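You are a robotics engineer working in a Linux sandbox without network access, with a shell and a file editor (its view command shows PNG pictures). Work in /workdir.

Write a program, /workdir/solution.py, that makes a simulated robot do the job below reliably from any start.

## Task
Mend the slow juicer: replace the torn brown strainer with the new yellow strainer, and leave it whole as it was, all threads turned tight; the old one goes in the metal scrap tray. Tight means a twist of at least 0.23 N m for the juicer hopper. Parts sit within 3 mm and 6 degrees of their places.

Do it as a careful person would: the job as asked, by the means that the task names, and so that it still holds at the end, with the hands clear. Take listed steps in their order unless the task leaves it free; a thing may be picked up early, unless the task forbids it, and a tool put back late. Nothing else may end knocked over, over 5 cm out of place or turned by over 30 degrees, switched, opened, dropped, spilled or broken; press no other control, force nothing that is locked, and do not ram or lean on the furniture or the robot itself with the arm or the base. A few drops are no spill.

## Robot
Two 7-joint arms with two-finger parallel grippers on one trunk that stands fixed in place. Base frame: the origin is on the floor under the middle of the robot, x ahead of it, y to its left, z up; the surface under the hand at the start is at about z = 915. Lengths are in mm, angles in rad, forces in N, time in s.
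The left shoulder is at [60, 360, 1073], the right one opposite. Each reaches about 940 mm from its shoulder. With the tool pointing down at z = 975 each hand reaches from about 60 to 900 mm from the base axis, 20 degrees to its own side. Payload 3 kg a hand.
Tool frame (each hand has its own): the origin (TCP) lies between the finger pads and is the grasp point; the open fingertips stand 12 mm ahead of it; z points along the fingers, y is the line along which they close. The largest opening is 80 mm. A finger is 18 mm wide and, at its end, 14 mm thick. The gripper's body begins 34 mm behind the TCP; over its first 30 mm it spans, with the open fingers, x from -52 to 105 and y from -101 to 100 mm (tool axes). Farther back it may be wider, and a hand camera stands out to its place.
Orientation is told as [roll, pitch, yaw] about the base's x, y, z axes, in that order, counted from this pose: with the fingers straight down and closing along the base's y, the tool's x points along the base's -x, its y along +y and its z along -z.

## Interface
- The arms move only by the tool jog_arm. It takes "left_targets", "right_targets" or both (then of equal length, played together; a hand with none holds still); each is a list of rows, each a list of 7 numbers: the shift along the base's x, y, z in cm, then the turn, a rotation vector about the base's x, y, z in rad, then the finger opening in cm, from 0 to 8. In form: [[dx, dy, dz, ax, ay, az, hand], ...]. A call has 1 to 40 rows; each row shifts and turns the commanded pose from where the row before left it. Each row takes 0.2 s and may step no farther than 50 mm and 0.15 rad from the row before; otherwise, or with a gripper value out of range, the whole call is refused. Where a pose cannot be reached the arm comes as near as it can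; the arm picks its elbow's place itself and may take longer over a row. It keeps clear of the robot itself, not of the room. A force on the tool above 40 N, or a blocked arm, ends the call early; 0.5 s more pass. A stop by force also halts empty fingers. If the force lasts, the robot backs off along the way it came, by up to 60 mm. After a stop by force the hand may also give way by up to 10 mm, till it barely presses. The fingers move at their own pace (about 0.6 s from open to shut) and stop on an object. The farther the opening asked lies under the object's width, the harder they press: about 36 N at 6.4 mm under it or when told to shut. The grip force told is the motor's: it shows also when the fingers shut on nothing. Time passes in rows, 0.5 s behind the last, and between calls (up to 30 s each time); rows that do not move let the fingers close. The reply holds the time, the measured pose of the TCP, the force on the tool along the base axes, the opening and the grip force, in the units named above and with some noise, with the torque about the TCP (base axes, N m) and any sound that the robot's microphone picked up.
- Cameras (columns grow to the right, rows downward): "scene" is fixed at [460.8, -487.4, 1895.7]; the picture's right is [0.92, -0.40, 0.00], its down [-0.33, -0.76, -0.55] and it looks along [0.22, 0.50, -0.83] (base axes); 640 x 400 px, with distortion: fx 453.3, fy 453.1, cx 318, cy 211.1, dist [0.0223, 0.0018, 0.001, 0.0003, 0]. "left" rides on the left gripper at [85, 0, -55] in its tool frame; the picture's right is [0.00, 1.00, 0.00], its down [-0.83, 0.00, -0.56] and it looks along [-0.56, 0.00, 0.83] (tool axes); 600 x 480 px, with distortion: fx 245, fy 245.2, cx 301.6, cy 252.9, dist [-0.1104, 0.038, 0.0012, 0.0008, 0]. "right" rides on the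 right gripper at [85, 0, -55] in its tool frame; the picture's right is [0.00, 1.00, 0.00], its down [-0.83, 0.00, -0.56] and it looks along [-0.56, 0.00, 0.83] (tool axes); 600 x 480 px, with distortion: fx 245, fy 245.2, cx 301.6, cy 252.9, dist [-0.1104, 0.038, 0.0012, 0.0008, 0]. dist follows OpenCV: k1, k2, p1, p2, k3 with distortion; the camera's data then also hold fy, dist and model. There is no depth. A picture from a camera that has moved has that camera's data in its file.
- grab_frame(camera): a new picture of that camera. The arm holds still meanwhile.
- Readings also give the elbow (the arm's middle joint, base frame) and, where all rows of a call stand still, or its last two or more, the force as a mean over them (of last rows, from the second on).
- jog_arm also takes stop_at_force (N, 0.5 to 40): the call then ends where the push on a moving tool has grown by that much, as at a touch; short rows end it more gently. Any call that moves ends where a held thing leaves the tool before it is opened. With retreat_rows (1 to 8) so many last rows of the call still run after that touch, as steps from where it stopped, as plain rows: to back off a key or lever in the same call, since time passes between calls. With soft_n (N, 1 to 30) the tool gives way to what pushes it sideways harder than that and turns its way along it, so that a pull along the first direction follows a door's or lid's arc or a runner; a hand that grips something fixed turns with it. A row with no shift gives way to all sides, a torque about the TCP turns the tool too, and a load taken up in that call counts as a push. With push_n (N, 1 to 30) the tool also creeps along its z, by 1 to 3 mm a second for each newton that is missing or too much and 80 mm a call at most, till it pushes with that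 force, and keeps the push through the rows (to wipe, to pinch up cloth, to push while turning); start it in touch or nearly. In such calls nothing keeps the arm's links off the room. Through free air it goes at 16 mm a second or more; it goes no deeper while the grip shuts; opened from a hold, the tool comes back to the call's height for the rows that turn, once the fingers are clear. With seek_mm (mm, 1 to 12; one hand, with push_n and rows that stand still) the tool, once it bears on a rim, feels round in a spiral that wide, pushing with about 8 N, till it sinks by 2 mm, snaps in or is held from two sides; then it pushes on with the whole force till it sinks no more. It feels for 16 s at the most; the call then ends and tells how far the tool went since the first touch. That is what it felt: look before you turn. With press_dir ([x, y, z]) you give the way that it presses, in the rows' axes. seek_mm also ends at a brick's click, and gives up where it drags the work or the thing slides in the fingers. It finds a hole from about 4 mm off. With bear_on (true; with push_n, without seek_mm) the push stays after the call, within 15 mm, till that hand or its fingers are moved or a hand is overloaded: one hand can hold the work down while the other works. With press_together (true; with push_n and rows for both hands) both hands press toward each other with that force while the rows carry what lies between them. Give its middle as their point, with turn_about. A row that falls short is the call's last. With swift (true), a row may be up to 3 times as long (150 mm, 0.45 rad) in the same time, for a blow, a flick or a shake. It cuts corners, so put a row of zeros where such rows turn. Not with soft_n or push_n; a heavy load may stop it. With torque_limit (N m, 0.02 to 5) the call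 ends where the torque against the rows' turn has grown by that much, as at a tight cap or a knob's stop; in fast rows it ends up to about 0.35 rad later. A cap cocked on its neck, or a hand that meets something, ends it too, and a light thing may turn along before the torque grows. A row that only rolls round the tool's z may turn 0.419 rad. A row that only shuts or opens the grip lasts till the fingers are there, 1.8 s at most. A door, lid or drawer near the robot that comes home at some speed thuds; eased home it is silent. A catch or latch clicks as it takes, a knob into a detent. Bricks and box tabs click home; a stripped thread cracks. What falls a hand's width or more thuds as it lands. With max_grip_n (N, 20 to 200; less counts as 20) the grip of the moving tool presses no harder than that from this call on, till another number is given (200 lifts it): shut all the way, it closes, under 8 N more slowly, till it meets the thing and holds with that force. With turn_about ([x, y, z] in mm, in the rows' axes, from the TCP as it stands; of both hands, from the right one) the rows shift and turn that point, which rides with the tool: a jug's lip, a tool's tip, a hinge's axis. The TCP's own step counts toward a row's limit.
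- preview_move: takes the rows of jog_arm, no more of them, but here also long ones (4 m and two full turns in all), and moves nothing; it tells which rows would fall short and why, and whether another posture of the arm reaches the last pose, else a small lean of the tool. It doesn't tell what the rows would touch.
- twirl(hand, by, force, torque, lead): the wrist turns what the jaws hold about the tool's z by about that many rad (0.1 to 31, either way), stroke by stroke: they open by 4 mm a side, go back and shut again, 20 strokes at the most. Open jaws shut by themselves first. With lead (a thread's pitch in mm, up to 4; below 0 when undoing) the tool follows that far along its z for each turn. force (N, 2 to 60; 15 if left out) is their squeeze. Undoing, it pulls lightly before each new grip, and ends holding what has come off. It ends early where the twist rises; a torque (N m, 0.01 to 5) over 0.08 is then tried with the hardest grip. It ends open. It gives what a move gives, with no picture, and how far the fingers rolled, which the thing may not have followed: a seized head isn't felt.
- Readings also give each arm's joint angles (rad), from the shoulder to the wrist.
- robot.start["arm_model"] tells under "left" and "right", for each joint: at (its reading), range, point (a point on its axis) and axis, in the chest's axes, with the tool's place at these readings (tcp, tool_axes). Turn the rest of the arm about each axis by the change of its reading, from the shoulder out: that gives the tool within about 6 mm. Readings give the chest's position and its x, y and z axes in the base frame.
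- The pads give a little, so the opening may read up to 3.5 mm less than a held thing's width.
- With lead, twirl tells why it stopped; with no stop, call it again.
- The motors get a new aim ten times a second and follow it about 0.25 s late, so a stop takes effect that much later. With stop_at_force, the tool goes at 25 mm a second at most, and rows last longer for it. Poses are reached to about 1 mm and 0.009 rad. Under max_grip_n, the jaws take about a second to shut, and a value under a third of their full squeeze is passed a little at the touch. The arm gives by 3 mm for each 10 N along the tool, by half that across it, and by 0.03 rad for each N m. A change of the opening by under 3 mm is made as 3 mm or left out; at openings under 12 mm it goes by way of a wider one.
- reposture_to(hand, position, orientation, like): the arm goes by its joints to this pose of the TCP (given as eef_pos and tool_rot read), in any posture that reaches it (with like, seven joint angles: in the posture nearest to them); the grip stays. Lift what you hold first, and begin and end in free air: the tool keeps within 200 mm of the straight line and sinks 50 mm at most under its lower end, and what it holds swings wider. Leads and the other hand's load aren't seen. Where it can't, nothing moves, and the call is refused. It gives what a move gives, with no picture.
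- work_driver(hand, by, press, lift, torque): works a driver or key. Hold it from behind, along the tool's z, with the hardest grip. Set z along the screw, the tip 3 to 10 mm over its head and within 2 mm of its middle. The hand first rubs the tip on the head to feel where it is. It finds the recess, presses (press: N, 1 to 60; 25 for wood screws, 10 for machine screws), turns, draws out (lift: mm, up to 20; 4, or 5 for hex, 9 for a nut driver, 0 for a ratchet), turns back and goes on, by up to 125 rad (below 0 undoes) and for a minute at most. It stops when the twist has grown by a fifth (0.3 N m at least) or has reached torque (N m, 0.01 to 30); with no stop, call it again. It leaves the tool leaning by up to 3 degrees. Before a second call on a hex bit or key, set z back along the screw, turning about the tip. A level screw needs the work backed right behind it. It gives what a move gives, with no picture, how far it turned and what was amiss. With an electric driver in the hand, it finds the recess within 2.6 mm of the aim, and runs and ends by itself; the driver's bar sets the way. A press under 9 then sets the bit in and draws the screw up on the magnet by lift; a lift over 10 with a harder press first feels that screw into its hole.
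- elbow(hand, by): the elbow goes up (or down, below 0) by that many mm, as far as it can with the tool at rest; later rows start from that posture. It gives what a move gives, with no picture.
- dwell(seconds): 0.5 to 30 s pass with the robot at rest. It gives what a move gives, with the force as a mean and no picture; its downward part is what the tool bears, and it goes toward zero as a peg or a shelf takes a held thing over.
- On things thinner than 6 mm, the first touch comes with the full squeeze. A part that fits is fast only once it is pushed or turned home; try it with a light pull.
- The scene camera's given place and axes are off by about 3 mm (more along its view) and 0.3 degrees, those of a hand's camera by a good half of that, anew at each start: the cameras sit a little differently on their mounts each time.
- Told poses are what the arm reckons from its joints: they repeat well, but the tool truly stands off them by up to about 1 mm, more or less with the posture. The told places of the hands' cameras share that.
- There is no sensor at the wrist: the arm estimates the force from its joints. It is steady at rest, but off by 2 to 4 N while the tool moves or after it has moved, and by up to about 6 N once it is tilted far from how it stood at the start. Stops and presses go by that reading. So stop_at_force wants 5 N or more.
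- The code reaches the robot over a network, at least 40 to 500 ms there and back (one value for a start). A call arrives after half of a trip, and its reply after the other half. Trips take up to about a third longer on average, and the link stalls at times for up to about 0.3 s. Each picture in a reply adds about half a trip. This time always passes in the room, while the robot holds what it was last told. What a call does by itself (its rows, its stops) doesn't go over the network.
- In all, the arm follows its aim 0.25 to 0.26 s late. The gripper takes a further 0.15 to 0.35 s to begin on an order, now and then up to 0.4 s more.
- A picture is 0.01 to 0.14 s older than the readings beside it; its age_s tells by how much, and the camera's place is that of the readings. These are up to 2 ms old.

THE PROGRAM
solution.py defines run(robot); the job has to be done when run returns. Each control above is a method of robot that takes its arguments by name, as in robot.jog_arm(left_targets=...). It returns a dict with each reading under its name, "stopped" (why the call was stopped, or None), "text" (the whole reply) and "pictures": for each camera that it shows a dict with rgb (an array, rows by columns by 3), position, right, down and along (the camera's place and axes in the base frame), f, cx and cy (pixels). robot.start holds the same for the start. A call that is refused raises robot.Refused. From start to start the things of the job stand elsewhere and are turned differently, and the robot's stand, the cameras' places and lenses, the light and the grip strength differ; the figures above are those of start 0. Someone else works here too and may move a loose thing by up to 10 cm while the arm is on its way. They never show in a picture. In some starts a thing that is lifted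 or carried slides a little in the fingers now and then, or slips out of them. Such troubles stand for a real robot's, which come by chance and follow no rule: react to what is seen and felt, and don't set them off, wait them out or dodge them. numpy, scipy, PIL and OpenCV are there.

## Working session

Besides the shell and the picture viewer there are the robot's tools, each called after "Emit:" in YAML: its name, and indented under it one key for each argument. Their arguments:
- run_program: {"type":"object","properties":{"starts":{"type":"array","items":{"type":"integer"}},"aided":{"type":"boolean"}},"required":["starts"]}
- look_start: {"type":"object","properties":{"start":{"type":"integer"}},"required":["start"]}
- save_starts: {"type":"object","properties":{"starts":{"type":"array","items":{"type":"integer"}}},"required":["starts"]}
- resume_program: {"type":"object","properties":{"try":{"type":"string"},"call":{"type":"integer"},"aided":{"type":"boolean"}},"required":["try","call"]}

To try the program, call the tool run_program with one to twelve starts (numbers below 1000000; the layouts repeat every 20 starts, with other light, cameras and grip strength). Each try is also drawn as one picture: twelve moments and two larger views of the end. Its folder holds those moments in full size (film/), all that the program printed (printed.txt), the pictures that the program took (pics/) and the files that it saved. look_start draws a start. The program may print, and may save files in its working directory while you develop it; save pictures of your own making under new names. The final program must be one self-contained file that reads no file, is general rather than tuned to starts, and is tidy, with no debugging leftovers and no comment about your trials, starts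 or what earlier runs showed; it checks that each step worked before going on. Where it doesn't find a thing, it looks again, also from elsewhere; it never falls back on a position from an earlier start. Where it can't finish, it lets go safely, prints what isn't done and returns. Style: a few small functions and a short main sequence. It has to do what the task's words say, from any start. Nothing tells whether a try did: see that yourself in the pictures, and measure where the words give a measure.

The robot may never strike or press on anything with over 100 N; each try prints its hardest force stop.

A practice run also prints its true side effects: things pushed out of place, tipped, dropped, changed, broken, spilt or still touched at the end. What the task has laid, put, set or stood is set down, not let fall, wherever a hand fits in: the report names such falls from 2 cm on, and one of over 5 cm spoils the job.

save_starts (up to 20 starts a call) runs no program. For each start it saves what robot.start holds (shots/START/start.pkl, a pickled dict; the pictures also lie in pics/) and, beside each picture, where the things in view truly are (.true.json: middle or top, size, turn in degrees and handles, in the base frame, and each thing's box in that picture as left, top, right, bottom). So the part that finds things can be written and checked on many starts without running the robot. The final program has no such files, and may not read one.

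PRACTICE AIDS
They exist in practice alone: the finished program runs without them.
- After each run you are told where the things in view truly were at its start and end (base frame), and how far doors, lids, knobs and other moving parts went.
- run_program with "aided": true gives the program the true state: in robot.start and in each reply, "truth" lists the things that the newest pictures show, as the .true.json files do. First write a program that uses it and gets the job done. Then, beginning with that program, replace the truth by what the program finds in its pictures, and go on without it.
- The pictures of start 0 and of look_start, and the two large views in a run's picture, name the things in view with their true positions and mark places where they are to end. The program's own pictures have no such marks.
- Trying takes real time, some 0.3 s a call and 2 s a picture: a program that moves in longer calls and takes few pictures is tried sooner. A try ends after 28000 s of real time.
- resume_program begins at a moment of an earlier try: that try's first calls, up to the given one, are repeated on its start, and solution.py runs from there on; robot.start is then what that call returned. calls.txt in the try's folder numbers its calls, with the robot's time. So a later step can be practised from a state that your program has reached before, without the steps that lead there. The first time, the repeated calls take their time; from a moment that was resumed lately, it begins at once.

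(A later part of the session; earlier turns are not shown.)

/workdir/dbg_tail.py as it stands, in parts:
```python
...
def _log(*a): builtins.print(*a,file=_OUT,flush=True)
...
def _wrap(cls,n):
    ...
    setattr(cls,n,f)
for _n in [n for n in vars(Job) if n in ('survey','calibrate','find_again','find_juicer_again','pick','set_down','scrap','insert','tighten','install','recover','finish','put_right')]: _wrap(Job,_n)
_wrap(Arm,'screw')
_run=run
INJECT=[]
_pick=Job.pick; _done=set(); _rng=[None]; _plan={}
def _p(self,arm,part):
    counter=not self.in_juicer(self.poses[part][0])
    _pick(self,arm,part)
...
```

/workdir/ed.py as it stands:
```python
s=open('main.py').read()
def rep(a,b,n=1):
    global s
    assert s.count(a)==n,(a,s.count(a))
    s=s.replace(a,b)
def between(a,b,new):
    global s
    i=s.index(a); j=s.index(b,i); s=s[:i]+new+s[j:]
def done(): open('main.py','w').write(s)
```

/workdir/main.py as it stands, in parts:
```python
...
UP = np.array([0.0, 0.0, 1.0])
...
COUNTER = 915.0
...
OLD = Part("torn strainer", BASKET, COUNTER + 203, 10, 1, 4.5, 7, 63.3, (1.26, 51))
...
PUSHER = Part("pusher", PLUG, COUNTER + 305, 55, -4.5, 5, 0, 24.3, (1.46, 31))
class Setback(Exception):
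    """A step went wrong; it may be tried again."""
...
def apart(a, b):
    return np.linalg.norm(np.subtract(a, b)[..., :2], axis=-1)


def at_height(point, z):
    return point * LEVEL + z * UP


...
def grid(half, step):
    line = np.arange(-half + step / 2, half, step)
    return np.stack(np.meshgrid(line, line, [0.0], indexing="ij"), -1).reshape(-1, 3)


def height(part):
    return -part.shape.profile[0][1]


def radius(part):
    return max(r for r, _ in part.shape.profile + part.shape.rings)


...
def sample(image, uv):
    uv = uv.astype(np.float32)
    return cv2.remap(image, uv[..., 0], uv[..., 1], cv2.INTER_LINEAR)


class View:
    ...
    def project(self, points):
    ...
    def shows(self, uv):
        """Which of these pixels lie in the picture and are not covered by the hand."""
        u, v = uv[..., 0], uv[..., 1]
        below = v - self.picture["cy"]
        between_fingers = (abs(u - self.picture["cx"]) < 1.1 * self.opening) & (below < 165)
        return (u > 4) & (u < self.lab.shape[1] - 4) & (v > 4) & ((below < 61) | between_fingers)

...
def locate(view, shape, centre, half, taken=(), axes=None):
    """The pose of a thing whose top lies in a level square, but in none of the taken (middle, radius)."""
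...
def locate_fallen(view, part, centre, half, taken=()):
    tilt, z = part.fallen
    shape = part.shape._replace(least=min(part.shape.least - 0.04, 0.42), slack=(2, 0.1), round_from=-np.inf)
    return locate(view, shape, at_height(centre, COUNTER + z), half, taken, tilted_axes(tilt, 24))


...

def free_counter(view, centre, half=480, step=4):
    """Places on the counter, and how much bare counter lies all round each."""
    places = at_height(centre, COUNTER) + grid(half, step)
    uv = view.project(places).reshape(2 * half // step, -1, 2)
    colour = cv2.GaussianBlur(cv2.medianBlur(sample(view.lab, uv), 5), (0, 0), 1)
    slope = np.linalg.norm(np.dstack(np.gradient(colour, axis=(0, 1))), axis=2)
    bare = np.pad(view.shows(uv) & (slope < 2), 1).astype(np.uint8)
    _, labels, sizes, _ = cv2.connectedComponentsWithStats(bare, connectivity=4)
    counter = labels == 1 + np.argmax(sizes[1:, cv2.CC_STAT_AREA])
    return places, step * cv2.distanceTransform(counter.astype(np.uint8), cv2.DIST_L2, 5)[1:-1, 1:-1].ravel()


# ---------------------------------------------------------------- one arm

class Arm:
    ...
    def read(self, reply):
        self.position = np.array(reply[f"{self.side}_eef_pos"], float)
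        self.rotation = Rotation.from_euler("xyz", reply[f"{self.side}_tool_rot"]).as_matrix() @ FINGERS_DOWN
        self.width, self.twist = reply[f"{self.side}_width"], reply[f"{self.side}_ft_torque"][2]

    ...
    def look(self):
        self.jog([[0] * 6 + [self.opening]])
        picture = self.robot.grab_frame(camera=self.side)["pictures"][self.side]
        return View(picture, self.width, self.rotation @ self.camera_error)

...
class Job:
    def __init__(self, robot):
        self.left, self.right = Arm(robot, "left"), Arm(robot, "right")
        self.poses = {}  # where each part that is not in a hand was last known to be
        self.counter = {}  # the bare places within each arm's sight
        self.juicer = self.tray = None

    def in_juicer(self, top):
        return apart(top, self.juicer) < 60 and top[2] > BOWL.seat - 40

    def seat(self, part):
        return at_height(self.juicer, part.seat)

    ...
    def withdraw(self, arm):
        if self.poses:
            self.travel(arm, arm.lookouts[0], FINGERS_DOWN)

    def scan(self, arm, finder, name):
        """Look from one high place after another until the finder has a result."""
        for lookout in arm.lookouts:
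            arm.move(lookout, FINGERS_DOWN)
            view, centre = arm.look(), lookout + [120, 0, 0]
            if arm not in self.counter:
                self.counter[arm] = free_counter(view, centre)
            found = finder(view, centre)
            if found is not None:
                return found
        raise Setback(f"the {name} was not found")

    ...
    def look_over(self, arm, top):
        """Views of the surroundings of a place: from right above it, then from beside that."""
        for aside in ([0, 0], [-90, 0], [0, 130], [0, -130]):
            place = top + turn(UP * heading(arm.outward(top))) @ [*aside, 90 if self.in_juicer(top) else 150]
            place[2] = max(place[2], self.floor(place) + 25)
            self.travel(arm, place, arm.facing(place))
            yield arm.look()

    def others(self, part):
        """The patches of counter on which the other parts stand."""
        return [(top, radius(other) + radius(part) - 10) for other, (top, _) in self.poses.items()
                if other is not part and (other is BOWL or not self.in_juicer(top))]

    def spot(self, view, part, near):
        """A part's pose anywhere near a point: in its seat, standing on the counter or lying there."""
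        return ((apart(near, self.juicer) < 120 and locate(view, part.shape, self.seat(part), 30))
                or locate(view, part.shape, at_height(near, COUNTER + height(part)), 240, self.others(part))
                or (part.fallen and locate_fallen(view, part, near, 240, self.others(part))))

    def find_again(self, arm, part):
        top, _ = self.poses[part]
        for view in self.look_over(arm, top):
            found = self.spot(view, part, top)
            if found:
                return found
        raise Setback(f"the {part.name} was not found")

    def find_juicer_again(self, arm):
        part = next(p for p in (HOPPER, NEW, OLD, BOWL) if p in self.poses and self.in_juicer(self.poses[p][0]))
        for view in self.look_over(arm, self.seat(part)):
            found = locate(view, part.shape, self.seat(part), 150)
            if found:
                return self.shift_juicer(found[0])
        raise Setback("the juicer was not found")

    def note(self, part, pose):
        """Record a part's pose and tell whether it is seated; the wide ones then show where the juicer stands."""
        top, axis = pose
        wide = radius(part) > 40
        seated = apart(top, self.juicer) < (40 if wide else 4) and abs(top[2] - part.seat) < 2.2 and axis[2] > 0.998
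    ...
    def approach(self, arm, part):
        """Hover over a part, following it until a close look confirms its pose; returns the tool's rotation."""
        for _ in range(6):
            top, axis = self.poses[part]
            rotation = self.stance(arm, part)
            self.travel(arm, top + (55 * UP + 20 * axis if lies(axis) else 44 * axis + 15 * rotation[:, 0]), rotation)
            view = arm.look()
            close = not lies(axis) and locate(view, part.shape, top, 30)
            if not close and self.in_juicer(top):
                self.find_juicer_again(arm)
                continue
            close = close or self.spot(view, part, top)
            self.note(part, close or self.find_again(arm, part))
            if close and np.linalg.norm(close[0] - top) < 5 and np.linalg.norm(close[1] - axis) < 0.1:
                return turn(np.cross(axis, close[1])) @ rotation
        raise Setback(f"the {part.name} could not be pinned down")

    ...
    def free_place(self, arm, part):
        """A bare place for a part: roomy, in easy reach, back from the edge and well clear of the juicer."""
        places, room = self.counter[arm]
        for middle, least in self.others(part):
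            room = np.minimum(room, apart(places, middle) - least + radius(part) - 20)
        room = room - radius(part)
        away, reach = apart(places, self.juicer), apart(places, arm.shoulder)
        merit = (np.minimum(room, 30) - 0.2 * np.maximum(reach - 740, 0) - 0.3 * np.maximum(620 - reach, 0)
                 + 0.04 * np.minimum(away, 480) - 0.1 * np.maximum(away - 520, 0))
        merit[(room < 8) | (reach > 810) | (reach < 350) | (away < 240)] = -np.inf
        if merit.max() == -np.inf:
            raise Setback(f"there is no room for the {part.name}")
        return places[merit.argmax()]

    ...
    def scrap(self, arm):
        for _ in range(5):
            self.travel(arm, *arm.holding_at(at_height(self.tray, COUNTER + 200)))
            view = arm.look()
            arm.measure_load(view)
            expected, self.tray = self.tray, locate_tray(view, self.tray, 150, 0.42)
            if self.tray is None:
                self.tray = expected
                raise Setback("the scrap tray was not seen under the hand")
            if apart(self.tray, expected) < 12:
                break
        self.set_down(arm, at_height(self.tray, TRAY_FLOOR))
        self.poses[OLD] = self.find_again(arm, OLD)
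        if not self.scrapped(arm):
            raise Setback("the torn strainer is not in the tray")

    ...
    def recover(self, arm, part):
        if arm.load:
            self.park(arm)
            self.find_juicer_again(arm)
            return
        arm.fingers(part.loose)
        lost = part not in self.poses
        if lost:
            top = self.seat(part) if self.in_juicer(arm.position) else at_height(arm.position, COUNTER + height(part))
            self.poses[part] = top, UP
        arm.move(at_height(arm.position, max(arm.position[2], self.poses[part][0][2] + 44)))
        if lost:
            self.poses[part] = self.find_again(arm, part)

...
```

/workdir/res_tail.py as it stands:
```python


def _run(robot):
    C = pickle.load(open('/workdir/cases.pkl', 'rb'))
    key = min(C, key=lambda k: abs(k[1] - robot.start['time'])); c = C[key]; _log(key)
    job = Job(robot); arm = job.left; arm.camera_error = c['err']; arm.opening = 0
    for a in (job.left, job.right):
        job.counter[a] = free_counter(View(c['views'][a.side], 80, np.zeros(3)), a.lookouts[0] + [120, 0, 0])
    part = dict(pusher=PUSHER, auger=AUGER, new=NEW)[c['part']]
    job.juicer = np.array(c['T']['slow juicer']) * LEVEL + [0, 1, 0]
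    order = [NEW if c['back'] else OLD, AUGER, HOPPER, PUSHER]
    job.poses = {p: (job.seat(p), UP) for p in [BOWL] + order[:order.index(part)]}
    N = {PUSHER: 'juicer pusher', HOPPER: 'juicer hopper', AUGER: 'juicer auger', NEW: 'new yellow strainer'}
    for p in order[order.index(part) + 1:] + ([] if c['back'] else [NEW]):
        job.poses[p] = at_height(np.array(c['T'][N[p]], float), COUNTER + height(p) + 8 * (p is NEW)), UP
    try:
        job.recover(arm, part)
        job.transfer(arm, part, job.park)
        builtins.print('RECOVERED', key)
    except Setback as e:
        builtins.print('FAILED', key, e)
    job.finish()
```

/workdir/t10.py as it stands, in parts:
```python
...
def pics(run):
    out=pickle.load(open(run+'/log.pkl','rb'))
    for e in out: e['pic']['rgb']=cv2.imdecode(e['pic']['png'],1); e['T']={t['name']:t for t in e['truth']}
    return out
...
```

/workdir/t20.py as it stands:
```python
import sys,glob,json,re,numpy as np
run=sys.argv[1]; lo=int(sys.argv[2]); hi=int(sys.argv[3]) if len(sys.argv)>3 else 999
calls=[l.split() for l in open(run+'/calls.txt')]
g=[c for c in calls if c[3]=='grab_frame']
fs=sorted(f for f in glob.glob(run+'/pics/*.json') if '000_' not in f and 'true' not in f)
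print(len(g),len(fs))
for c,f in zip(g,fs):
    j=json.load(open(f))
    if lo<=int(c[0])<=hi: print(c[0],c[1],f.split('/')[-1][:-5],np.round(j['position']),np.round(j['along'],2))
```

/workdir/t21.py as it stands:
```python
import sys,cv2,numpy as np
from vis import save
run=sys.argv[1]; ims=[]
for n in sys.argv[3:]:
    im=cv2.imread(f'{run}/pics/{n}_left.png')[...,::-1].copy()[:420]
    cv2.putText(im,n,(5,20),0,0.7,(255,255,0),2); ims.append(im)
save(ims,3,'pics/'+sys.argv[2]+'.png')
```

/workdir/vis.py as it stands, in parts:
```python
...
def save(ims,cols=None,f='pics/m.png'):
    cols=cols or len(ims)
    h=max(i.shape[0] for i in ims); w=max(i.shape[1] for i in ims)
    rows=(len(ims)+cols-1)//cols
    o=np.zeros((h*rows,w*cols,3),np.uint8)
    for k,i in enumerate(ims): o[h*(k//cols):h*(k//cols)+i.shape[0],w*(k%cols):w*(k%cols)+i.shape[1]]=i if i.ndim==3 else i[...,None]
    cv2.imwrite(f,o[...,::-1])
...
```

```bash
cd /workdir && cut -c1-200 runs/044_start110/out.txt | head -90; ls runs/044_start110/pics | head -30
```

```text
('040_start110', 295.2)
> recover left auger
  1 l2 t=297.0 p=[793.7, 438.5, 1113.1] r=[-0.006, -0.007, 0.103] F=[0.2, -2.1, 1.0] Tz=-0.1 w=45.2  
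  2 l1 t=297.8 p=[793.7, 438.5, 1113.1] r=[-0.005, -0.005, 0.103] F=[0.1, -2.0, 0.9] Tz=-0.09 w=45.2  
> find_again left auger
  3 l2 t=299.4 p=[794.0, 438.6, 1136.7] r=[-0.002, 0.0, 0.103] F=[-0.5, -0.3, -2.6] Tz=-0.08 w=45.2  
  4 l1 t=300.2 p=[793.9, 438.6, 1137.1] r=[-0.002, 0.0, 0.103] F=[0.5, -0.3, -2.6] Tz=-0.07 w=45.2  
  PIC 0
  NOFIT SCREW 0.31 [694.6 449.8 987. ] [ 0. -0.] err [12.6  8.8  9. ]
  FIT SCREW 0.37 [964.9 668.4 949.2] [ -0.7 -56.5] err [283.3 262.9   1.3]
> pick left auger
  6 l2 t=307.5 p=[793.9, 438.6, 1137.1] r=[-0.002, 0.0, 0.103] F=[0.6, -0.3, -2.6] Tz=-0.07 w=45.2  
SETBACK pick the hand has no room at the auger
> recover left auger
  7 l2 t=308.6 p=[793.9, 438.6, 1137.1] r=[-0.002, 0.0, 0.103] F=[0.6, -0.3, -2.7] Tz=-0.08 w=45.2  
  8 l1 t=309.4 p=[793.9, 438.6, 1137.1] r=[-0.002, 0.0, 0.103] F=[0.5, -0.3, -2.7] Tz=-0.07 w=45.2  
> pick left auger
  9 l2 t=310.4 p=[793.9, 438.6, 1137.1] r=[-0.002, 0.0, 0.103] F=[0.5, -0.2, -2.5] Tz=-0.07 w=45.2  
SETBACK pick the hand has no room at the auger
> recover left auger
  10 l2 t=311.4 p=[793.9, 438.6, 1137.1] r=[-0.002, 0.0, 0.103] F=[0.6, -0.3, -2.7] Tz=-0.07 w=45.2  
  11 l1 t=312.2 p=[793.9, 438.6, 1137.1] r=[-0.002, 0.0, 0.103] F=[0.6, -0.3, -2.5] Tz=-0.07 w=45.2  
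> pick left auger
  12 l2 t=313.2 p=[793.9, 438.6, 1137.1] r=[-0.002, 0.0, 0.103] F=[0.6, -0.2, -2.8] Tz=-0.07 w=45.2  
SETBACK pick the hand has no room at the auger
> recover left auger
  13 l2 t=314.2 p=[793.9, 438.6, 1137.1] r=[-0.002, 0.0, 0.103] F=[0.6, -0.3, -2.7] Tz=-0.07 w=45.2  
  14 l1 t=315.1 p=[793.9, 438.6, 1137.1] r=[-0.002, 0.0, 0.103] F=[0.6, -0.3, -2.7] Tz=-0.07 w=45.2  
> pick left auger
  15 l2 t=316.1 p=[793.9, 438.6, 1137.1] r=[-0.002, 0.0, 0.103] F=[0.7, -0.3, -2.6] Tz=-0.07 w=45.2  
SETBACK pick the hand has no room at the auger
> recover left auger
  16 l2 t=317.1 p=[793.9, 438.6, 1137.1] r=[-0.002, 0.0, 0.103] F=[0.6, -0.3, -2.6] Tz=-0.09 w=45.2  
  17 l1 t=317.9 p=[793.9, 438.6, 1137.1] r=[-0.002, 0.0, 0.103] F=[0.5, -0.3, -2.6] Tz=-0.07 w=45.2  
> pick left auger
  18 l2 t=318.9 p=[793.9, 438.6, 1137.1] r=[-0.002, 0.0, 0.103] F=[0.6, -0.3, -2.6] Tz=-0.07 w=45.2  
SETBACK pick the hand has no room at the auger
> recover left auger
  19 l2 t=319.9 p=[793.9, 438.6, 1137.1] r=[-0.002, 0.0, 0.103] F=[0.6, -0.3, -2.6] Tz=-0.09 w=45.2  
  20 l1 t=320.7 p=[793.9, 438.6, 1137.1] r=[-0.002, 0.0, 0.103] F=[0.6, -0.3, -2.6] Tz=-0.07 w=45.2  
> pick left auger
  21 l2 t=321.7 p=[793.9, 438.6, 1137.1] r=[-0.002, 0.0, 0.103] F=[0.6, -0.3, -2.6] Tz=-0.08 w=45.2  
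SETBACK pick the hand has no room at the auger
> recover left auger
  22 l2 t=322.8 p=[793.9, 438.6, 1137.1] r=[-0.002, 0.0, 0.103] F=[0.7, -0.3, -2.7] Tz=-0.08 w=45.2  
  23 l1 t=323.6 p=[793.9, 438.6, 1137.1] r=[-0.002, 0.0, 0.103] F=[0.6, -0.3, -2.6] Tz=-0.07 w=45.2  
> pick left auger
  24 l2 t=324.6 p=[793.9, 438.6, 1137.1] r=[-0.002, 0.0, 0.103] F=[0.6, -0.2, -2.6] Tz=-0.09 w=45.2  
SETBACK pick the hand has no room at the auger
> recover left auger
  25 l2 t=325.6 p=[793.9, 438.6, 1137.1] r=[-0.002, 0.0, 0.103] F=[0.6, -0.4, -2.7] Tz=-0.08 w=45.2  
  26 l1 t=326.4 p=[793.9, 438.6, 1137.1] r=[-0.002, 0.0, 0.103] F=[0.6, -0.4, -2.7] Tz=-0.08 w=45.2  
> pick left auger
  27 l2 t=327.4 p=[793.9, 438.6, 1137.1] r=[-0.002, 0.0, 0.103] F=[0.6, -0.3, -2.6] Tz=-0.08 w=45.2  
SETBACK pick the hand has no room at the auger
> recover left auger
  28 l2 t=328.4 p=[793.9, 438.6, 1137.1] r=[-0.002, 0.0, 0.103] F=[0.6, -0.3, -2.6] Tz=-0.07 w=45.2  
  29 l1 t=329.2 p=[793.9, 438.6, 1137.1] r=[-0.002, 0.0, 0.103] F=[0.7, -0.2, -2.6] Tz=-0.08 w=45.2  
> finish
  30 l20 t=334.0 p=[479.8, 300.9, 1328.7] r=[0.002, 0.0, 0.003] F=[0.6, 2.1, 0.2] Tz=0.03 w=45.2  
END
200_left.json
200_left.png
```

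```bash
cd /workdir && python t22.py > /dev/null; ls -t pics | head -3; cat vis.py; cat t10.py; python t20.py runs/040_start110 160 260
```

```text
m.png
c.png
b.png
import numpy as np, cv2, pickle
def K_of(p): return np.array([[p['f'],0,p['cx']],[0,p['fy'],p['cy']],[0,0,1]])
def axes(p): return np.array([p['right'],p['down'],p['along']],float)
def project(p,X):
    X=np.asarray(X,float); q=(X-p['position'])@axes(p).T
    z=np.maximum(q[...,2],1e-3); x=q[...,0]/z; y=q[...,1]/z
    k1,k2,p1,p2,k3=p['dist']; r2=x*x+y*y
    g=1+r2*(k1+r2*(k2+r2*k3))
    u=x*g+2*p1*x*y+p2*(r2+2*x*x); v=y*g+p1*(r2+2*y*y)+2*p2*x*y
    return np.stack([p['f']*u+p['cx'],p['fy']*v+p['cy']],-1)
def rays(p,uv):
    n=cv2.undistortPointsIter(np.asarray(uv,float).reshape(-1,1,2),K_of(p),np.asarray(p['dist'],float),None,None,(3,30,1e-8)).reshape(-1,2)
    d=np.c_[n,np.ones(len(n))]@axes(p); return d/np.linalg.norm(d,axis=1,keepdims=True)
def sample(p,X):
    uv=project(p,X).astype(np.float32)
    return cv2.remap(p['rgb'],uv[...,0],uv[...,1],cv2.INTER_CUBIC)
def plane(p,c,z,half,res):
    g=np.arange(-half,half,res)
    X,Y=np.meshgrid(c[0]-g,c[1]-g,indexing='ij')
    return sample(p,np.stack([X,Y,np.full_like(X,z)],-1))
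def vplane(p,c,half,z0,z1,res):
    d=np.array(c[:2])-p['position'][:2]; d/=np.linalg.norm(d); s=np.array([d[1],-d[0]])
    Z,S=np.meshgrid(np.arange(z1,z0,-res),np.arange(-half,half,res),indexing='ij')
    return sample(p,np.stack([c[0]+s[0]*S,c[1]+s[1]*S,Z],-1))
def load(f): return pickle.load(open(f,'rb'))['pic']
def gamma(im,g=0.6): return (255*(im/255.)**g).astype(np.uint8)
def save(ims,cols=None,f='pics/m.png'):
    cols=cols or len(ims)
    h=max(i.shape[0] for i in ims); w=max(i.shape[1] for i in ims)
    rows=(len(ims)+cols-1)//cols
    o=np.zeros((h*rows,w*cols,3),np.uint8)
    for k,i in enumerate(ims): o[h*(k//cols):h*(k//cols)+i.shape[0],w*(k%cols):w*(k%cols)+i.shape[1]]=i if i.ndim==3 else i[...,None]
    cv2.imwrite(f,o[...,::-1])
def ticks(im,half,res):
    im=im.copy(); c=int(half/res)
    for r in range(-half,half+1,10):
        k=c+int(r/res)
        cv2.line(im,(k,c-(12 if r%50==0 else 5)),(k,c+(12 if r%50==0 else 5)),(0,255,0),1); cv2.line(im,(c-(12 if r%50==0 else 5),k),(c+(12 if r%50==0 else 5),k),(0,255,0),1)
    return im
def vticks(im,half,z0,z1,res):
    im=im.copy()
    for z in range(int(z0//10*10+10),int(z1),10):
        k=int((z1-z)/res); cv2.putText(im,str(z),(2,k+4),0,0.4,(0,255,0))
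        for r in range(-half//10*10+10,half,10): cv2.circle(im,(int((r+half)/res),k),2 if r==0 else 1,(0,255,0),-1)
    return im
import pickle,glob,cv2,numpy as np,sys
from main import *
from vis import save
def pics(run):
    out=pickle.load(open(run+'/log.pkl','rb'))
    for e in out: e['pic']['rgb']=cv2.imdecode(e['pic']['png'],1); e['T']={t['name']:t for t in e['truth']}
    return out
def view(e): return View(e['pic'],e['width'],e['R']@e['err'])
H={'juicer hopper':(42.5,54,HOPPER),'juicer pusher':(40,24.3,PUSHER),'juicer auger':(36,17.2,AUGER),'new yellow strainer':(36,63.3,NEW),'torn brown strainer':(36,63.3,OLD)}
if __name__=='__main__':
    for run in sorted(glob.glob('runs/02[1]_*')+glob.glob('runs/017*')):
        o=[]
        for e in pics(run):
            for n,(h,w,p) in H.items():
                if n in e['T'] and abs(e['width']-w)<3.5 and apart(e['T'][n]['centre'],e['p'])<15:
                    o.append('%s:%s %.0f'%(e['name'],n.split()[-1][:3],e['p'][2]-(e['T'][n]['centre'][2]+h)-p.grip))
        print(run[5:],o)
    P=pics('runs/021_start26'); Q=pics('runs/021_start30')
    save([P[22]['pic']['rgb'],Q[22]['pic']['rgb']])
34 34
161 293.2 192_left [ 708.  431. 1054.] [ 0.56  0.05 -0.82]
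167 300.1 198_left [ 708.  431. 1191.] [ 0.56  0.06 -0.83]
173 318.2 205_left [ 646.  436. 1107.] [ 0.2   0.04 -0.98]
187 349.9 221_left [ 696.  429. 1191.] [ 0.56  0.06 -0.83]
192 365.4 227_left [ 625.  614. 1107.] [ 0.   -0.2  -0.98]
197 379.6 232_left [ 602.  472. 1106.] [ 0.13 -0.16 -0.98]
202 394.1 238_left [ 735.  294. 1107.] [ 0.   -0.2  -0.98]
208 415.3 245_left [ 938.  177. 1107.] [ 0.17 -0.11 -0.98]
```

View /workdir/runs/044_start110/pics/200_left.png

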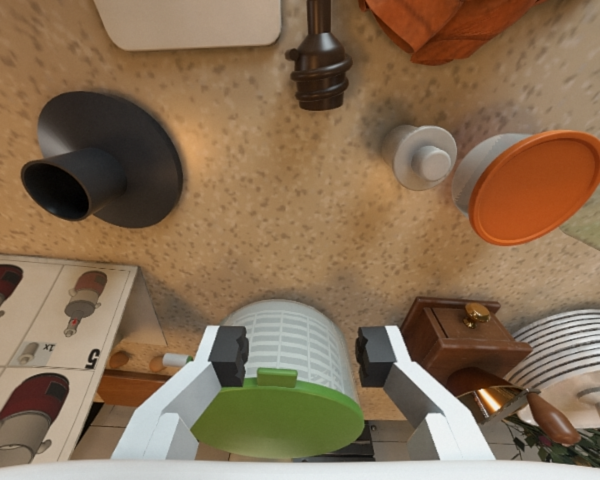

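```bash
cd /workdir && python t21.py runs/040_start110 b 198 205 221 227 232 238; sed -n 160,200p runs/040_start110/calls.txt | cut -c1-170; ls runs/040_start110
```

```text
160 293.1 s jog_arm
161 293.2 s grab_frame
162 295.2 s jog_arm
163 296.8 s jog_arm
164 297.6 s jog_arm
165 299.2 s jog_arm
166 300.0 s jog_arm
167 300.1 s grab_frame
168 308.1 s jog_arm
169 311.4 s jog_arm
170 314.9 s jog_arm
171 317.3 s jog_arm
172 318.1 s jog_arm
173 318.2 s grab_frame
174 328.6 s jog_arm
175 329.5 s jog_arm
176 330.3 s jog_arm
177 332.5 s jog_arm
178 333.9 s jog_arm
179 335.5 s jog_arm
180 337.8 s jog_arm
181 341.4 s jog_arm
182 344.8 s jog_arm
183 346.4 s jog_arm
184 347.2 s jog_arm
185 348.9 s jog_arm
186 349.8 s jog_arm
187 349.9 s grab_frame
188 358.5 s jog_arm
189 362.2 s jog_arm
190 364.5 s jog_arm
191 365.3 s jog_arm
192 365.4 s grab_frame
193 374.1 s jog_arm
194 376.3 s jog_arm
195 378.7 s jog_arm
196 379.5 s jog_arm
197 379.6 s grab_frame
198 387.8 s jog_arm
199 390.8 s jog_arm
200 393.1 s jog_arm
calls.txt
film
film.png
pics
printed.txt
solution.py
```

View /workdir/pics/b.png

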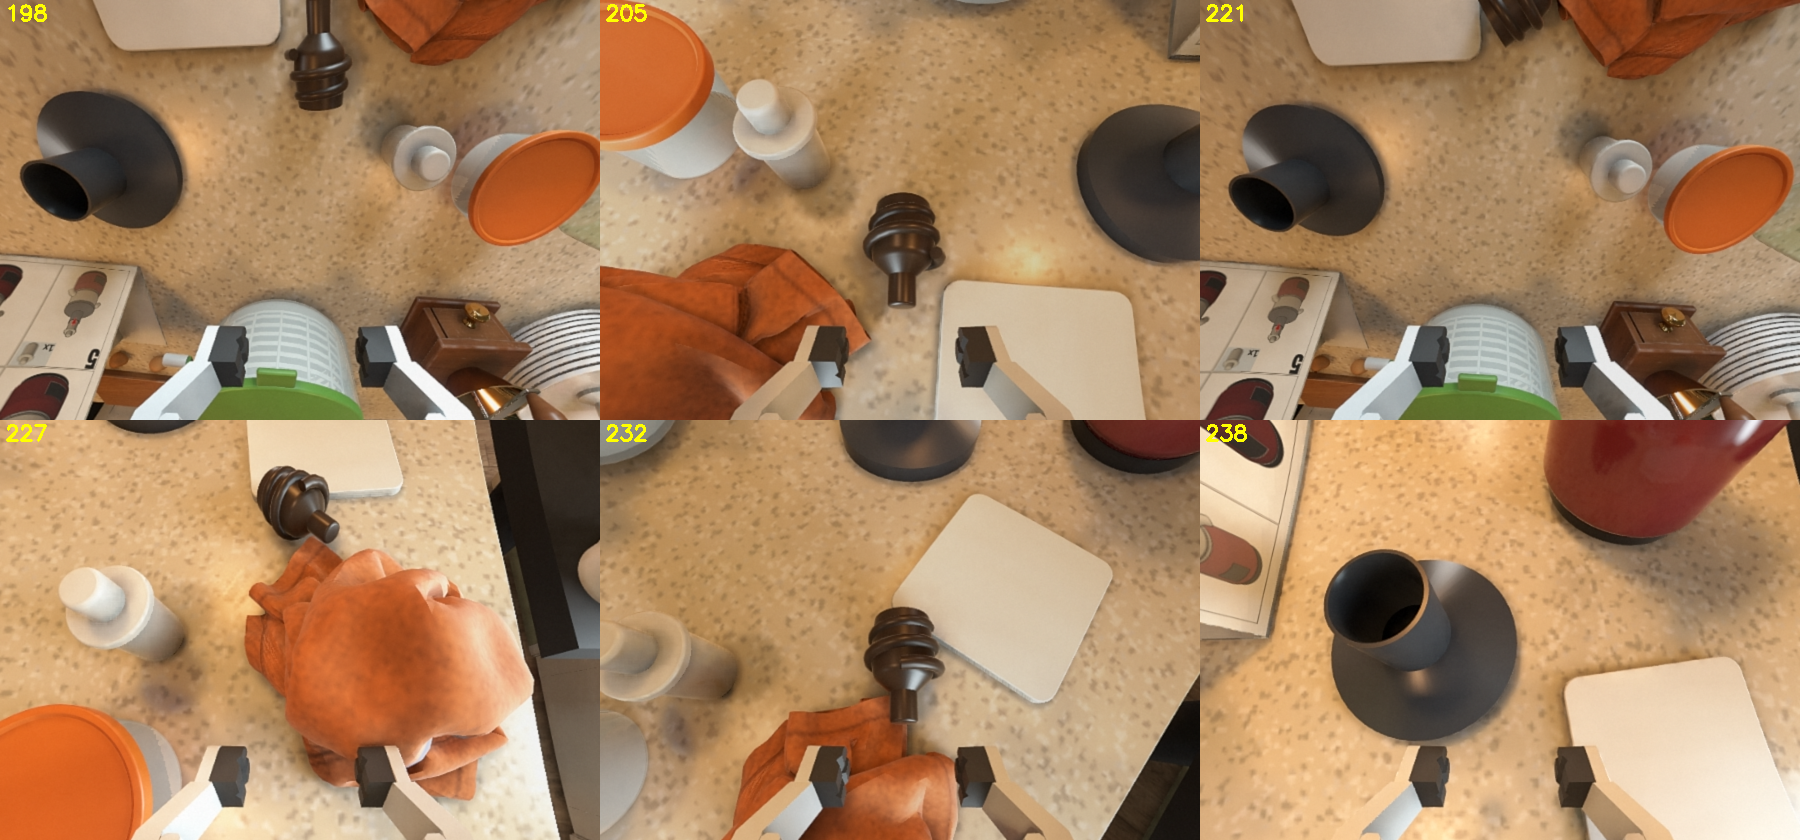

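```bash
cd /workdir && cat > e.py <<'E'
from ed import *
between('def free_counter(','# ---------------------------------------------------------------- one arm','''class Overview:
    """The counter as it first looked from a high place, on a grid of places."""
    HALF, STEP = 480, 4

    def __init__(self, view, centre):
        self.places = at_height(centre, COUNTER) + grid(self.HALF, self.STEP)
        self.colour, self.in_sight = self.seen_in(view)
        slope = np.linalg.norm(np.dstack(np.gradient(self.colour, axis=(0, 1))), axis=2)
        bare = np.pad(self.in_sight & (slope < 2), 1).astype(np.uint8)
        _, labels, sizes, _ = cv2.connectedComponentsWithStats(bare, connectivity=4)
        counter = (labels == 1 + np.argmax(sizes[1:, cv2.CC_STAT_AREA])).astype(np.uint8)
        self.room = self.STEP * cv2.distanceTransform(counter, cv2.DIST_L2, 5)[1:-1, 1:-1].ravel()  # bare all round

    def seen_in(self, view):
        uv = view.project(self.places).reshape(2 * self.HALF // self.STEP, -1, 2)
        return cv2.GaussianBlur(cv2.medianBlur(sample(view.lab, uv), 5), (0, 0), 1), view.shows(uv)

    def changes(self, view, things):
        """The middles of the patches that look different in a new view, other than by these (top, radius)."""
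        colour, in_sight = self.seen_in(view)
        both = self.in_sight & in_sight
        difference = colour * np.median(self.colour[both, 0] / colour[both, 0]) - self.colour
        changed = (both & (np.linalg.norm(difference, axis=2) > 12)).ravel()
        rays = np.linspace(self.places[changed], view.eye, 40)
        changed[changed] = ~np.any([(apart(rays, top) < r) & (rays[..., 2] < top[2]) for top, r in things], (0, 1))
        patches = cv2.morphologyEx(changed.reshape(both.shape).astype(np.uint8), cv2.MORPH_OPEN, np.ones((5, 5)))
        count, labels = cv2.connectedComponents(patches)
        middles = [self.places[labels.ravel() == k].mean(0) for k in range(1, count)]
        return [middle + 0.05 * (view.eye - middle) for middle in middles]


''')
rep('''        self.counter = {}  # the bare places within each arm's sight
''','''        self.overviews = {}  # one for each arm
''')
rep('''            if arm not in self.counter:
                self.counter[arm] = free_counter(view, centre)
''','''            if arm not in self.overviews:
                self.overviews[arm] = Overview(view, centre)
''')
rep('''        places, room = self.counter[arm]
''','''        places, room = self.overviews[arm].places, self.overviews[arm].room
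''')
between('    def spot(','    def find_juicer_again','''    def spot(self, view, part, near):
        """A part's pose near a point: in its seat, standing on the counter or lying there."""
        return ((apart(near, self.juicer) < 120 and locate(view, part.shape, self.seat(part), 30))
                or locate(view, part.shape, at_height(near, COUNTER + height(part)), 150, self.others(part))
                or (part.fallen and locate_fallen(view, part, near, 90, self.others(part))))

    def find(self, arm, part, places):
        for near in places:
            for view in self.look_over(arm, near):
                found = self.spot(view, part, near)
                if found:
                    return found
        raise Setback(f"the {part.name} was not found")

    def likely_places(self, arm, part):
        """Where a missing part may be: in its seat, where the counter has changed, or where it was last."""
        last, _ = self.poses[part]
        if self.in_juicer(last):
            yield last
        self.withdraw(arm)
        things = [(top + 8 * UP, radius(other) + 8) for other, (top, _) in self.poses.items() if other is not part]
        things += [(self.seat(PUSHER) + 8 * UP, 40), (self.seat(OLD) + 35 * UP, 85)]
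        yield from sorted(self.overviews[arm].changes(arm.look(), things), key=partial(apart, last))[:5]
        yield last

''')
rep('''            self.note(part, close or self.find_again(arm, part))''','''            self.note(part, close or self.find(arm, part, self.likely_places(arm, part)))''')
rep('''        self.poses[OLD] = self.find_again(arm, OLD)''','''        self.poses[OLD] = self.find(arm, OLD, [self.poses[OLD][0]])''')
rep('''            self.poses[part] = self.find_again(arm, part)''','''            self.poses[part] = self.find(arm, part, self.likely_places(arm, part))''')
done()
E
python e.py && python - <<'E'
s=open('/workdir/dbg_tail.py').read()
s=s.replace("'find_again',","'find',")
s=s.replace("_wrap(Arm,'screw')\n","""_wrap(Arm,'screw')
_ch=Overview.changes
def _c(self,view,things):
    r=_ch(self,view,things); _log('  CHANGES',[m.round()[:2].tolist() for m in r]); _PICS[-1]['things']=things; return r
Overview.changes=_c
""")
open('/workdir/dbg_tail.py','w').write(s)
s=open('/workdir/res_tail.py').read()
s=s.replace("job.counter[a] = free_counter(","job.overviews[a] = Overview(")
open('/workdir/res_tail.py','w').write(s)
E
cat main.py dbg_tail.py res_tail.py > solution.py; python -c "import main"
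```

```text
(no output)
```

Emit:
resume_program:
  try: "040_start110"
  call: 162
  aided: true

```text
start 110: the program ran to its end; ended at 377 s after 43 calls; force stops 0; side effects: none; picture: runs/045_start110/film.png
truly, at the start (base frame, mm): slow juicer middle [616.0, 63.0, 1017.0], turned -95.0 degrees; new yellow strainer middle [633.0, 348.0, 960.0], turned 28.0 degrees; juicer pusher middle [616.0, 65.0, 1180.0], turned -95.0 degrees; juicer hopper middle [616.0, 65.0, 1152.0], turned -95.0 degrees; torn brown strainer middle [616.0, 65.0, 1082.0], turned -95.0 degrees; scrap tray top [541.0, -207.0, 919.0], turned -88.0 degrees; small white board middle [609.0, 325.0, 919.0], turned -83.0 degrees; orange t-shirt middle [573.0, 569.0, 947.0], its own corners (two of the hem, then the upper outer ends) [[494.0, 565.0, 916.0], [566.0, 573.0, 916.0], [622.0, 471.0, 916.0], [518.0, 646.0, 916.0]], the middle of its top edge [657.0, 546.0, 920.0], 20% lying open
truly, at the end (base frame, mm): slow juicer middle [616.0, 63.0, 1017.0], turned -95.0 degrees; new yellow strainer middle [617.0, 65.0, 1082.0], turned 10.0 degrees; juicer auger middle [796.0, 458.0, 951.0], turned 51.0 degrees; juicer pusher middle [747.0, 541.0, 955.0], turned -97.0 degrees; juicer hopper middle [798.0, 229.0, 957.0], turned -78.0 degrees; torn brown strainer middle [545.0, -211.0, 955.0], turned -103.0 degrees; scrap tray top [541.0, -207.0, 919.0], turned -88.0 degrees; metal scrap tray middle [541.0, -207.0, 929.0], turned -88.0 degrees; small white board middle [609.0, 325.0, 919.0], turned -83.0 degrees
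truly, parts that move: salad spinner lid turns from 0 (shut) to 100 (open) degrees: -0 at the start, -0 to -0 on the way, -0 at the end; salad spinner basket turns from 0 (shut) to 90 (open) degrees: 0 at the start, 0 to 0 on the way, 0 at the end; hand coffee mill crank turns from 0 (shut) to 360 (open) degrees: 0 at the start, 0 to 0 on the way, 0 at the end; salad spinner crank turns from 0 (shut) to 360 (open) degrees: -0 at the start, -0 to -0 on the way, -0 at the end; hand coffee mill grounds drawer slides from 0 (shut) to 75 (open) mm: 0 at the start, 0 to 0 on the way, 0 at the end
RECOVERED ('040_start110', 295.2)
```

Emit:
resume_program:
  try: "040_start118"
  call: 225
  aided: true

```text
start 118: the program ran to its end; ended at 1560 s after 560 calls; force stops 0; side effects: none; picture: runs/046_start118/film.png
truly, at the start (base frame, mm): slow juicer middle [545.0, 109.0, 1017.0], turned -98.0 degrees; new yellow strainer middle [563.0, 317.0, 960.0], turned 59.0 degrees; juicer pusher middle [545.0, 110.0, 1180.0], turned -98.0 degrees; juicer hopper middle [545.0, 110.0, 1152.0], turned -98.0 degrees; torn brown strainer middle [545.0, 110.0, 1082.0], turned -98.0 degrees; scrap tray top [499.0, -180.0, 919.0], turned -87.0 degrees
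truly, at the end (base frame, mm): slow juicer middle [543.0, 108.0, 1017.0], turned -101.0 degrees; new yellow strainer middle [543.0, 110.0, 1082.0], turned 30.0 degrees; juicer pusher middle [852.0, 238.0, 941.0], turned -85.0 degrees; juicer hopper middle [544.0, 110.0, 1152.0], turned -100.0 degrees; torn brown strainer middle [498.0, -180.0, 955.0], turned -120.0 degrees; scrap tray top [499.0, -180.0, 919.0], turned -87.0 degrees; small white board middle [524.0, 351.0, 919.0], turned -66.0 degrees; metal scrap tray middle [499.0, -180.0, 929.0], turned -87.0 degrees
truly, parts that move: hand coffee mill crank turns from 0 (shut) to 360 (open) degrees: 0 at the start, 0 to 0 on the way, 0 at the end; salad spinner lid turns from 0 (shut) to 100 (open) degrees: -0 at the start, -0 to -0 on the way, -0 at the end; hand coffee mill grounds drawer slides from 0 (shut) to 75 (open) mm: 0 at the start, 0 to 0 on the way, 0 at the end; salad spinner basket turns from 0 (shut) to 90 (open) degrees: 0 at the start, 0 to 0 on the way, 0 at the end; salad spinner crank turns from 0 (shut) to 360 (open) degrees: -0 at the start, -0 to -0 on the way, -0 at the end; nutcracker lever turns from 0 (shut) to 85 (open) degrees: 85 at the start, 85 to 85 on the way, 85 at the end
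setback: the pusher could not be pinned down
setback: the pusher could not be pinned down
setback: the pusher could not be pinned down
setback: the pusher could not be pinned down
setback: the pusher could not be pinned down
setback: the pusher could not be pinned down
setback: the pusher could not be pinned down
setback: the pusher could not be pinned down
FAILED ('040_start118', 399.6) the pusher could not be pinned down
```

Emit:
resume_program:
  try: "040_start113"
  call: 33
  aided: true

```text
start 113: the program ran to its end; ended at 102 s after 18 calls; force stops 0; side effects: none; picture: runs/047_start113/film.png
truly, at the start (base frame, mm): slow juicer middle [575.0, 84.0, 1017.0], turned -49.0 degrees; new yellow strainer middle [539.0, 371.0, 958.0], turned 137.0 degrees; juicer pusher middle [574.0, 85.0, 1180.0], turned -49.0 degrees; juicer hopper middle [574.0, 85.0, 1152.0], turned -49.0 degrees; torn brown strainer middle [574.0, 85.0, 1082.0], turned -49.0 degrees; scrap tray top [586.0, -236.0, 919.0], turned -65.0 degrees
truly, at the end (base frame, mm): slow juicer middle [575.0, 84.0, 1017.0], turned -49.0 degrees; new yellow strainer middle [539.0, 371.0, 958.0], turned 137.0 degrees; juicer pusher middle [1023.0, 266.0, 941.0], turned -1.0 degrees; juicer hopper middle [574.0, 85.0, 1152.0], turned -49.0 degrees; torn brown strainer middle [574.0, 85.0, 1082.0], turned -49.0 degrees; scrap tray top [586.0, -236.0, 919.0], turned -65.0 degrees; metal scrap tray middle [586.0, -236.0, 929.0], turned -65.0 degrees; small white board middle [621.0, 332.0, 919.0], turned -101.0 degrees
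truly, parts that move: salad spinner lid turns from 0 (shut) to 100 (open) degrees: -0 at the start, -0 to -0 on the way, -0 at the end; salad spinner basket turns from 0 (shut) to 90 (open) degrees: 0 at the start, 0 to 0 on the way, 0 at the end; hand coffee mill crank turns from 0 (shut) to 360 (open) degrees: 0 at the start, 0 to 0 on the way, 0 at the end; salad spinner crank turns from 0 (shut) to 360 (open) degrees: -0 at the start, -0 to -0 on the way, -0 at the end; hand coffee mill grounds drawer slides from 0 (shut) to 75 (open) mm: 0 at the start, 0 to 0 on the way, 0 at the end
setback: a place is out of the left arm's reach
FAILED ('040_start113', 62.9) a place is out of the left arm's reach
```

```bash
cd /workdir; for r in 045_start110 046_start118 047_start113; do echo == $r; grep -vE "^  [0-9]+ [lr][0-9]" runs/$r/out.txt | cut -c1-170 | head -42; done
```

```text
== 045_start110
('040_start110', 295.2)
> recover left auger
> find left auger
  PIC 0
  CHANGES [[528.0, -147.0], [533.0, 207.0], [661.0, 374.0]]
  PIC 1
  NOFIT SCREW 0.31 [551.3 500.8 987. ] [-0. -0.] err [-130.7   59.8    9. ]
  FIT SCREW 0.63 [647.  436.5 949.1] [-55.3 -10.1] err [-0.2  1.8  0. ]
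> pick left auger
  PIC 2
  NOFIT SCREW 0.30 [668.8 443.6 987. ] [ 0. -0.] err [-13.2   2.6   9. ]
  FIT SCREW 0.51 [645.8 435.3 948.9] [-55.2 -10.3] err [-1.5  0.8 -0.3]
> put_right left
> set_down left [794. 458. 915.]
> pick left auger
  PIC 3
  FIT SCREW 0.51 [796.1 458.8 987. ] [0. 0.] err [-0.9 -0.2  0. ]
  PIC 4
> set_down left [794.1 458.  915. ]
> finish
END
== 046_start118
('040_start118', 399.6)
> recover left pusher
> find left pusher
  PIC 0
  CHANGES [[478.0, -133.0], [501.0, 245.0], [559.0, 325.0], [833.0, 243.0]]
  PIC 1
  NOFIT PLUG 0.36 [548.8 250.9 995. ] [0. 0.] err [-303.2   12.9   14. ]
  NOFIT PLUG 0.21 [557.2 243.9 946. ] [-40.1  40.6] err [-266.8  -22.4    1.4]
  PIC 2
  NOFIT PLUG 0.21 [446.7 376.3 995. ] [-0. -0.] err [-405.3  138.3   14. ]
  NOFIT PLUG 0.25 [470.5 320.4 946. ] [49.5 28. ] err [-4.161e+02  6.280e+01  4.000e-01]
  PIC 3
  NOFIT PLUG 0.19 [534.8 417.3 994.9] [0. 0.] err [-317.2  179.3   13.9]
  NOFIT PLUG 0.32 [495.8 399.  946. ] [ 27.6 -49.9] err [-375.5  195.9    1.4]
  PIC 4
  NOFIT PLUG 0.28 [581.3 207.7 994.9] [-0.  0.] err [-270.7  -30.3   13.9]
  NOFIT PLUG 0.32 [476.5 316.4 946. ] [51.3 25. ] err [-411.3   61.     1.4]
  PIC 5
  NOFIT PLUG 0.29 [589.5 197.3 994.9] [-0. -0.] err [-262.5  -40.7   13.9]
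  NOFIT PLUG 0.33 [467.7 329.  946. ] [54.9 15.2] err [-422.6   80.4    0.6]
  PIC 6
  NOFIT PLUG 0.28 [652.5 163.2 995.1] [-0. -0.] err [-199.5  -74.8   14.1]
  NOFIT PLUG 0.31 [543.9 206.2 945.9] [28.7 49. ] err [-3.281e+02 -6.600e+01 -3.000e-01]
  PIC 7
  NOFIT PLUG 0.16 [415.2 348.9 995. ] [0. 0.] err [-436.8  110.9   14. ]
  NOFIT PLUG 0.24 [521.3 216.4 946.2] [-42.4 -38.3] err [-301.2    5.2    2.2]
  PIC 8
  NOFIT PLUG 0.22 [622.9 166.4 995. ] [ 0. -0.] err [-229.1  -71.6   14. ]
  NOFIT PLUG 0.29 [460.3 326.6 946. ] [54.9 15. ] err [-4.30e+02  7.81e+01  2.00e-01]
  PIC 9
  NOFIT PLUG 0.40 [827.3 239.1 995.2] [ 0. -0.] err [-24.7   1.1  14.2]
  FIT PLUG 0.64 [890.1 235.8 945.6] [56.9 -3. ] err [-1.6 -0.1  0.5]
> pick left pusher
  PIC 10
  NOFIT PLUG 0.17 [940.7 298.  994.9] [ 0. -0.] err [88.7 60.  13.9]
  NOFIT PLUG 0.23 [949.  210.  945.6] [ 55.1 -14.3] err [ 58.5 -18.    0.4]
> find left pusher
  PIC 11
  CHANGES [[479.0, -133.0], [499.0, 247.0], [559.0, 325.0], [832.0, 242.0], [900.0, 256.0]]
  PIC 12
  NOFIT PLUG 0.28 [840.1 250.3 995.1] [-0. -0.] err [-11.9  12.3  14.1]
  FIT PLUG 0.71 [890.3 236.  945.7] [56.9 -3. ] err [-1.4  0.1  0.6]
== 047_start113
('040_start113', 62.9)
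> recover left pusher
> find left pusher
  PIC 0
  CHANGES [[729.0, 633.0], [1004.0, 404.0], [1006.0, 269.0]]
  PIC 1
  NOFIT PLUG 0.24 [744.8 683.2 995. ] [-0.  0.] err [-278.2  417.2   14. ]
  NOFIT PLUG 0.23 [739.9 672.  946.1] [ 49.5 -28.3] err [-317.7  425.8    1.2]
  PIC 2
  NOFIT PLUG 0.18 [683.4 610.8 994.9] [-0.  0.] err [-339.6  344.8   13.9]
  NOFIT PLUG 0.27 [817.2 725.2 946. ] [41.2 39.4] err [-234.6  431.7    1.1]
  PIC 3
  NOFIT PLUG 0.24 [785.3 740.6 994.9] [-0.  0.] err [-237.7  474.6   13.9]
  NOFIT PLUG 0.25 [804.3 689.1 946.2] [  1.2 -57.1] err [-219.5  462.9    1.9]
  PIC 4
  NOFIT PLUG 0.22 [734.8 664.3 995.2] [-0.  0.] err [-288.2  398.3   14.2]
  NOFIT PLUG 0.27 [729.5 725.2 946. ] [-13.   55.5] err [-284.5  420.4    1.2]
SETBACK find a place is out of the left arm's reach
> finish
END
```

```bash
cd /workdir && cat > t27.py <<'E'
from t10 import *
ims=[]
for a in sys.argv[1:]:
    run,ns=a.split(':'); P=pics(glob.glob('runs/'+run+'_*')[0])
    for n in ns.split(','):
        im=P[int(n)]['pic']['rgb'][:420].copy(); cv2.putText(im,run+':'+n,(5,20),0,0.7,(255,255,0),2); ims.append(im)
save(ims,3,'pics/b.png')
E
python t27.py 046:0,10,12 047:0 045:0,2; grep -nE "PIC 9$" -A16 runs/046_start118/out.txt | cut -c1-200
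```

```text
53:  PIC 9
54-  NOFIT PLUG 0.40 [827.3 239.1 995.2] [ 0. -0.] err [-24.7   1.1  14.2]
55-  FIT PLUG 0.64 [890.1 235.8 945.6] [56.9 -3. ] err [-1.6 -0.1  0.5]
56-> pick left pusher
57-  34 l2 t=463.3 p=[832.5, 242.5, 1087.8] r=[0.002, -0.099, -0.15] F=[-0.9, 0.7, 0.5] Tz=-0.11 w=49.7  
58-  35 l6 t=465.4 p=[910.4, 234.7, 1052.0] r=[-0.436, -0.393, 0.054] F=[-0.9, -0.9, -0.5] Tz=-0.15 w=49.7  
59-  36 l3 t=468.0 p=[909.5, 234.8, 1003.1] r=[-0.417, -0.332, 0.047] F=[-0.1, -0.8, 0.4] Tz=-0.04 w=49.7  
60-  37 l1 t=468.9 p=[909.4, 234.8, 1003.1] r=[-0.417, -0.332, 0.047] F=[-0.2, -0.8, 0.6] Tz=-0.04 w=49.7  
61-  PIC 10
62-  NOFIT PLUG 0.17 [940.7 298.  994.9] [ 0. -0.] err [88.7 60.  13.9]
63-  NOFIT PLUG 0.23 [949.  210.  945.6] [ 55.1 -14.3] err [ 58.5 -18.    0.4]
64-> find left pusher
65-  39 l3 t=472.8 p=[909.5, 235.1, 1051.6] r=[-0.428, -0.372, 0.052] F=[-1.4, -1.0, 0.0] Tz=-0.04 w=49.7  
66-  40 l26 t=478.8 p=[479.9, 299.7, 1330.2] r=[-0.005, 0.002, -0.002] F=[0.1, 0.7, 0.2] Tz=-0.16 w=49.7  
67-  41 l1 t=479.6 p=[480.2, 299.6, 1330.0] r=[-0.005, 0.004, -0.002] F=[0.3, 0.6, -0.2] Tz=-0.16 w=49.7  
68-  PIC 11
69-  CHANGES [[479.0, -133.0], [499.0, 247.0], [559.0, 325.0], [832.0, 242.0], [900.0, 256.0]]
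```

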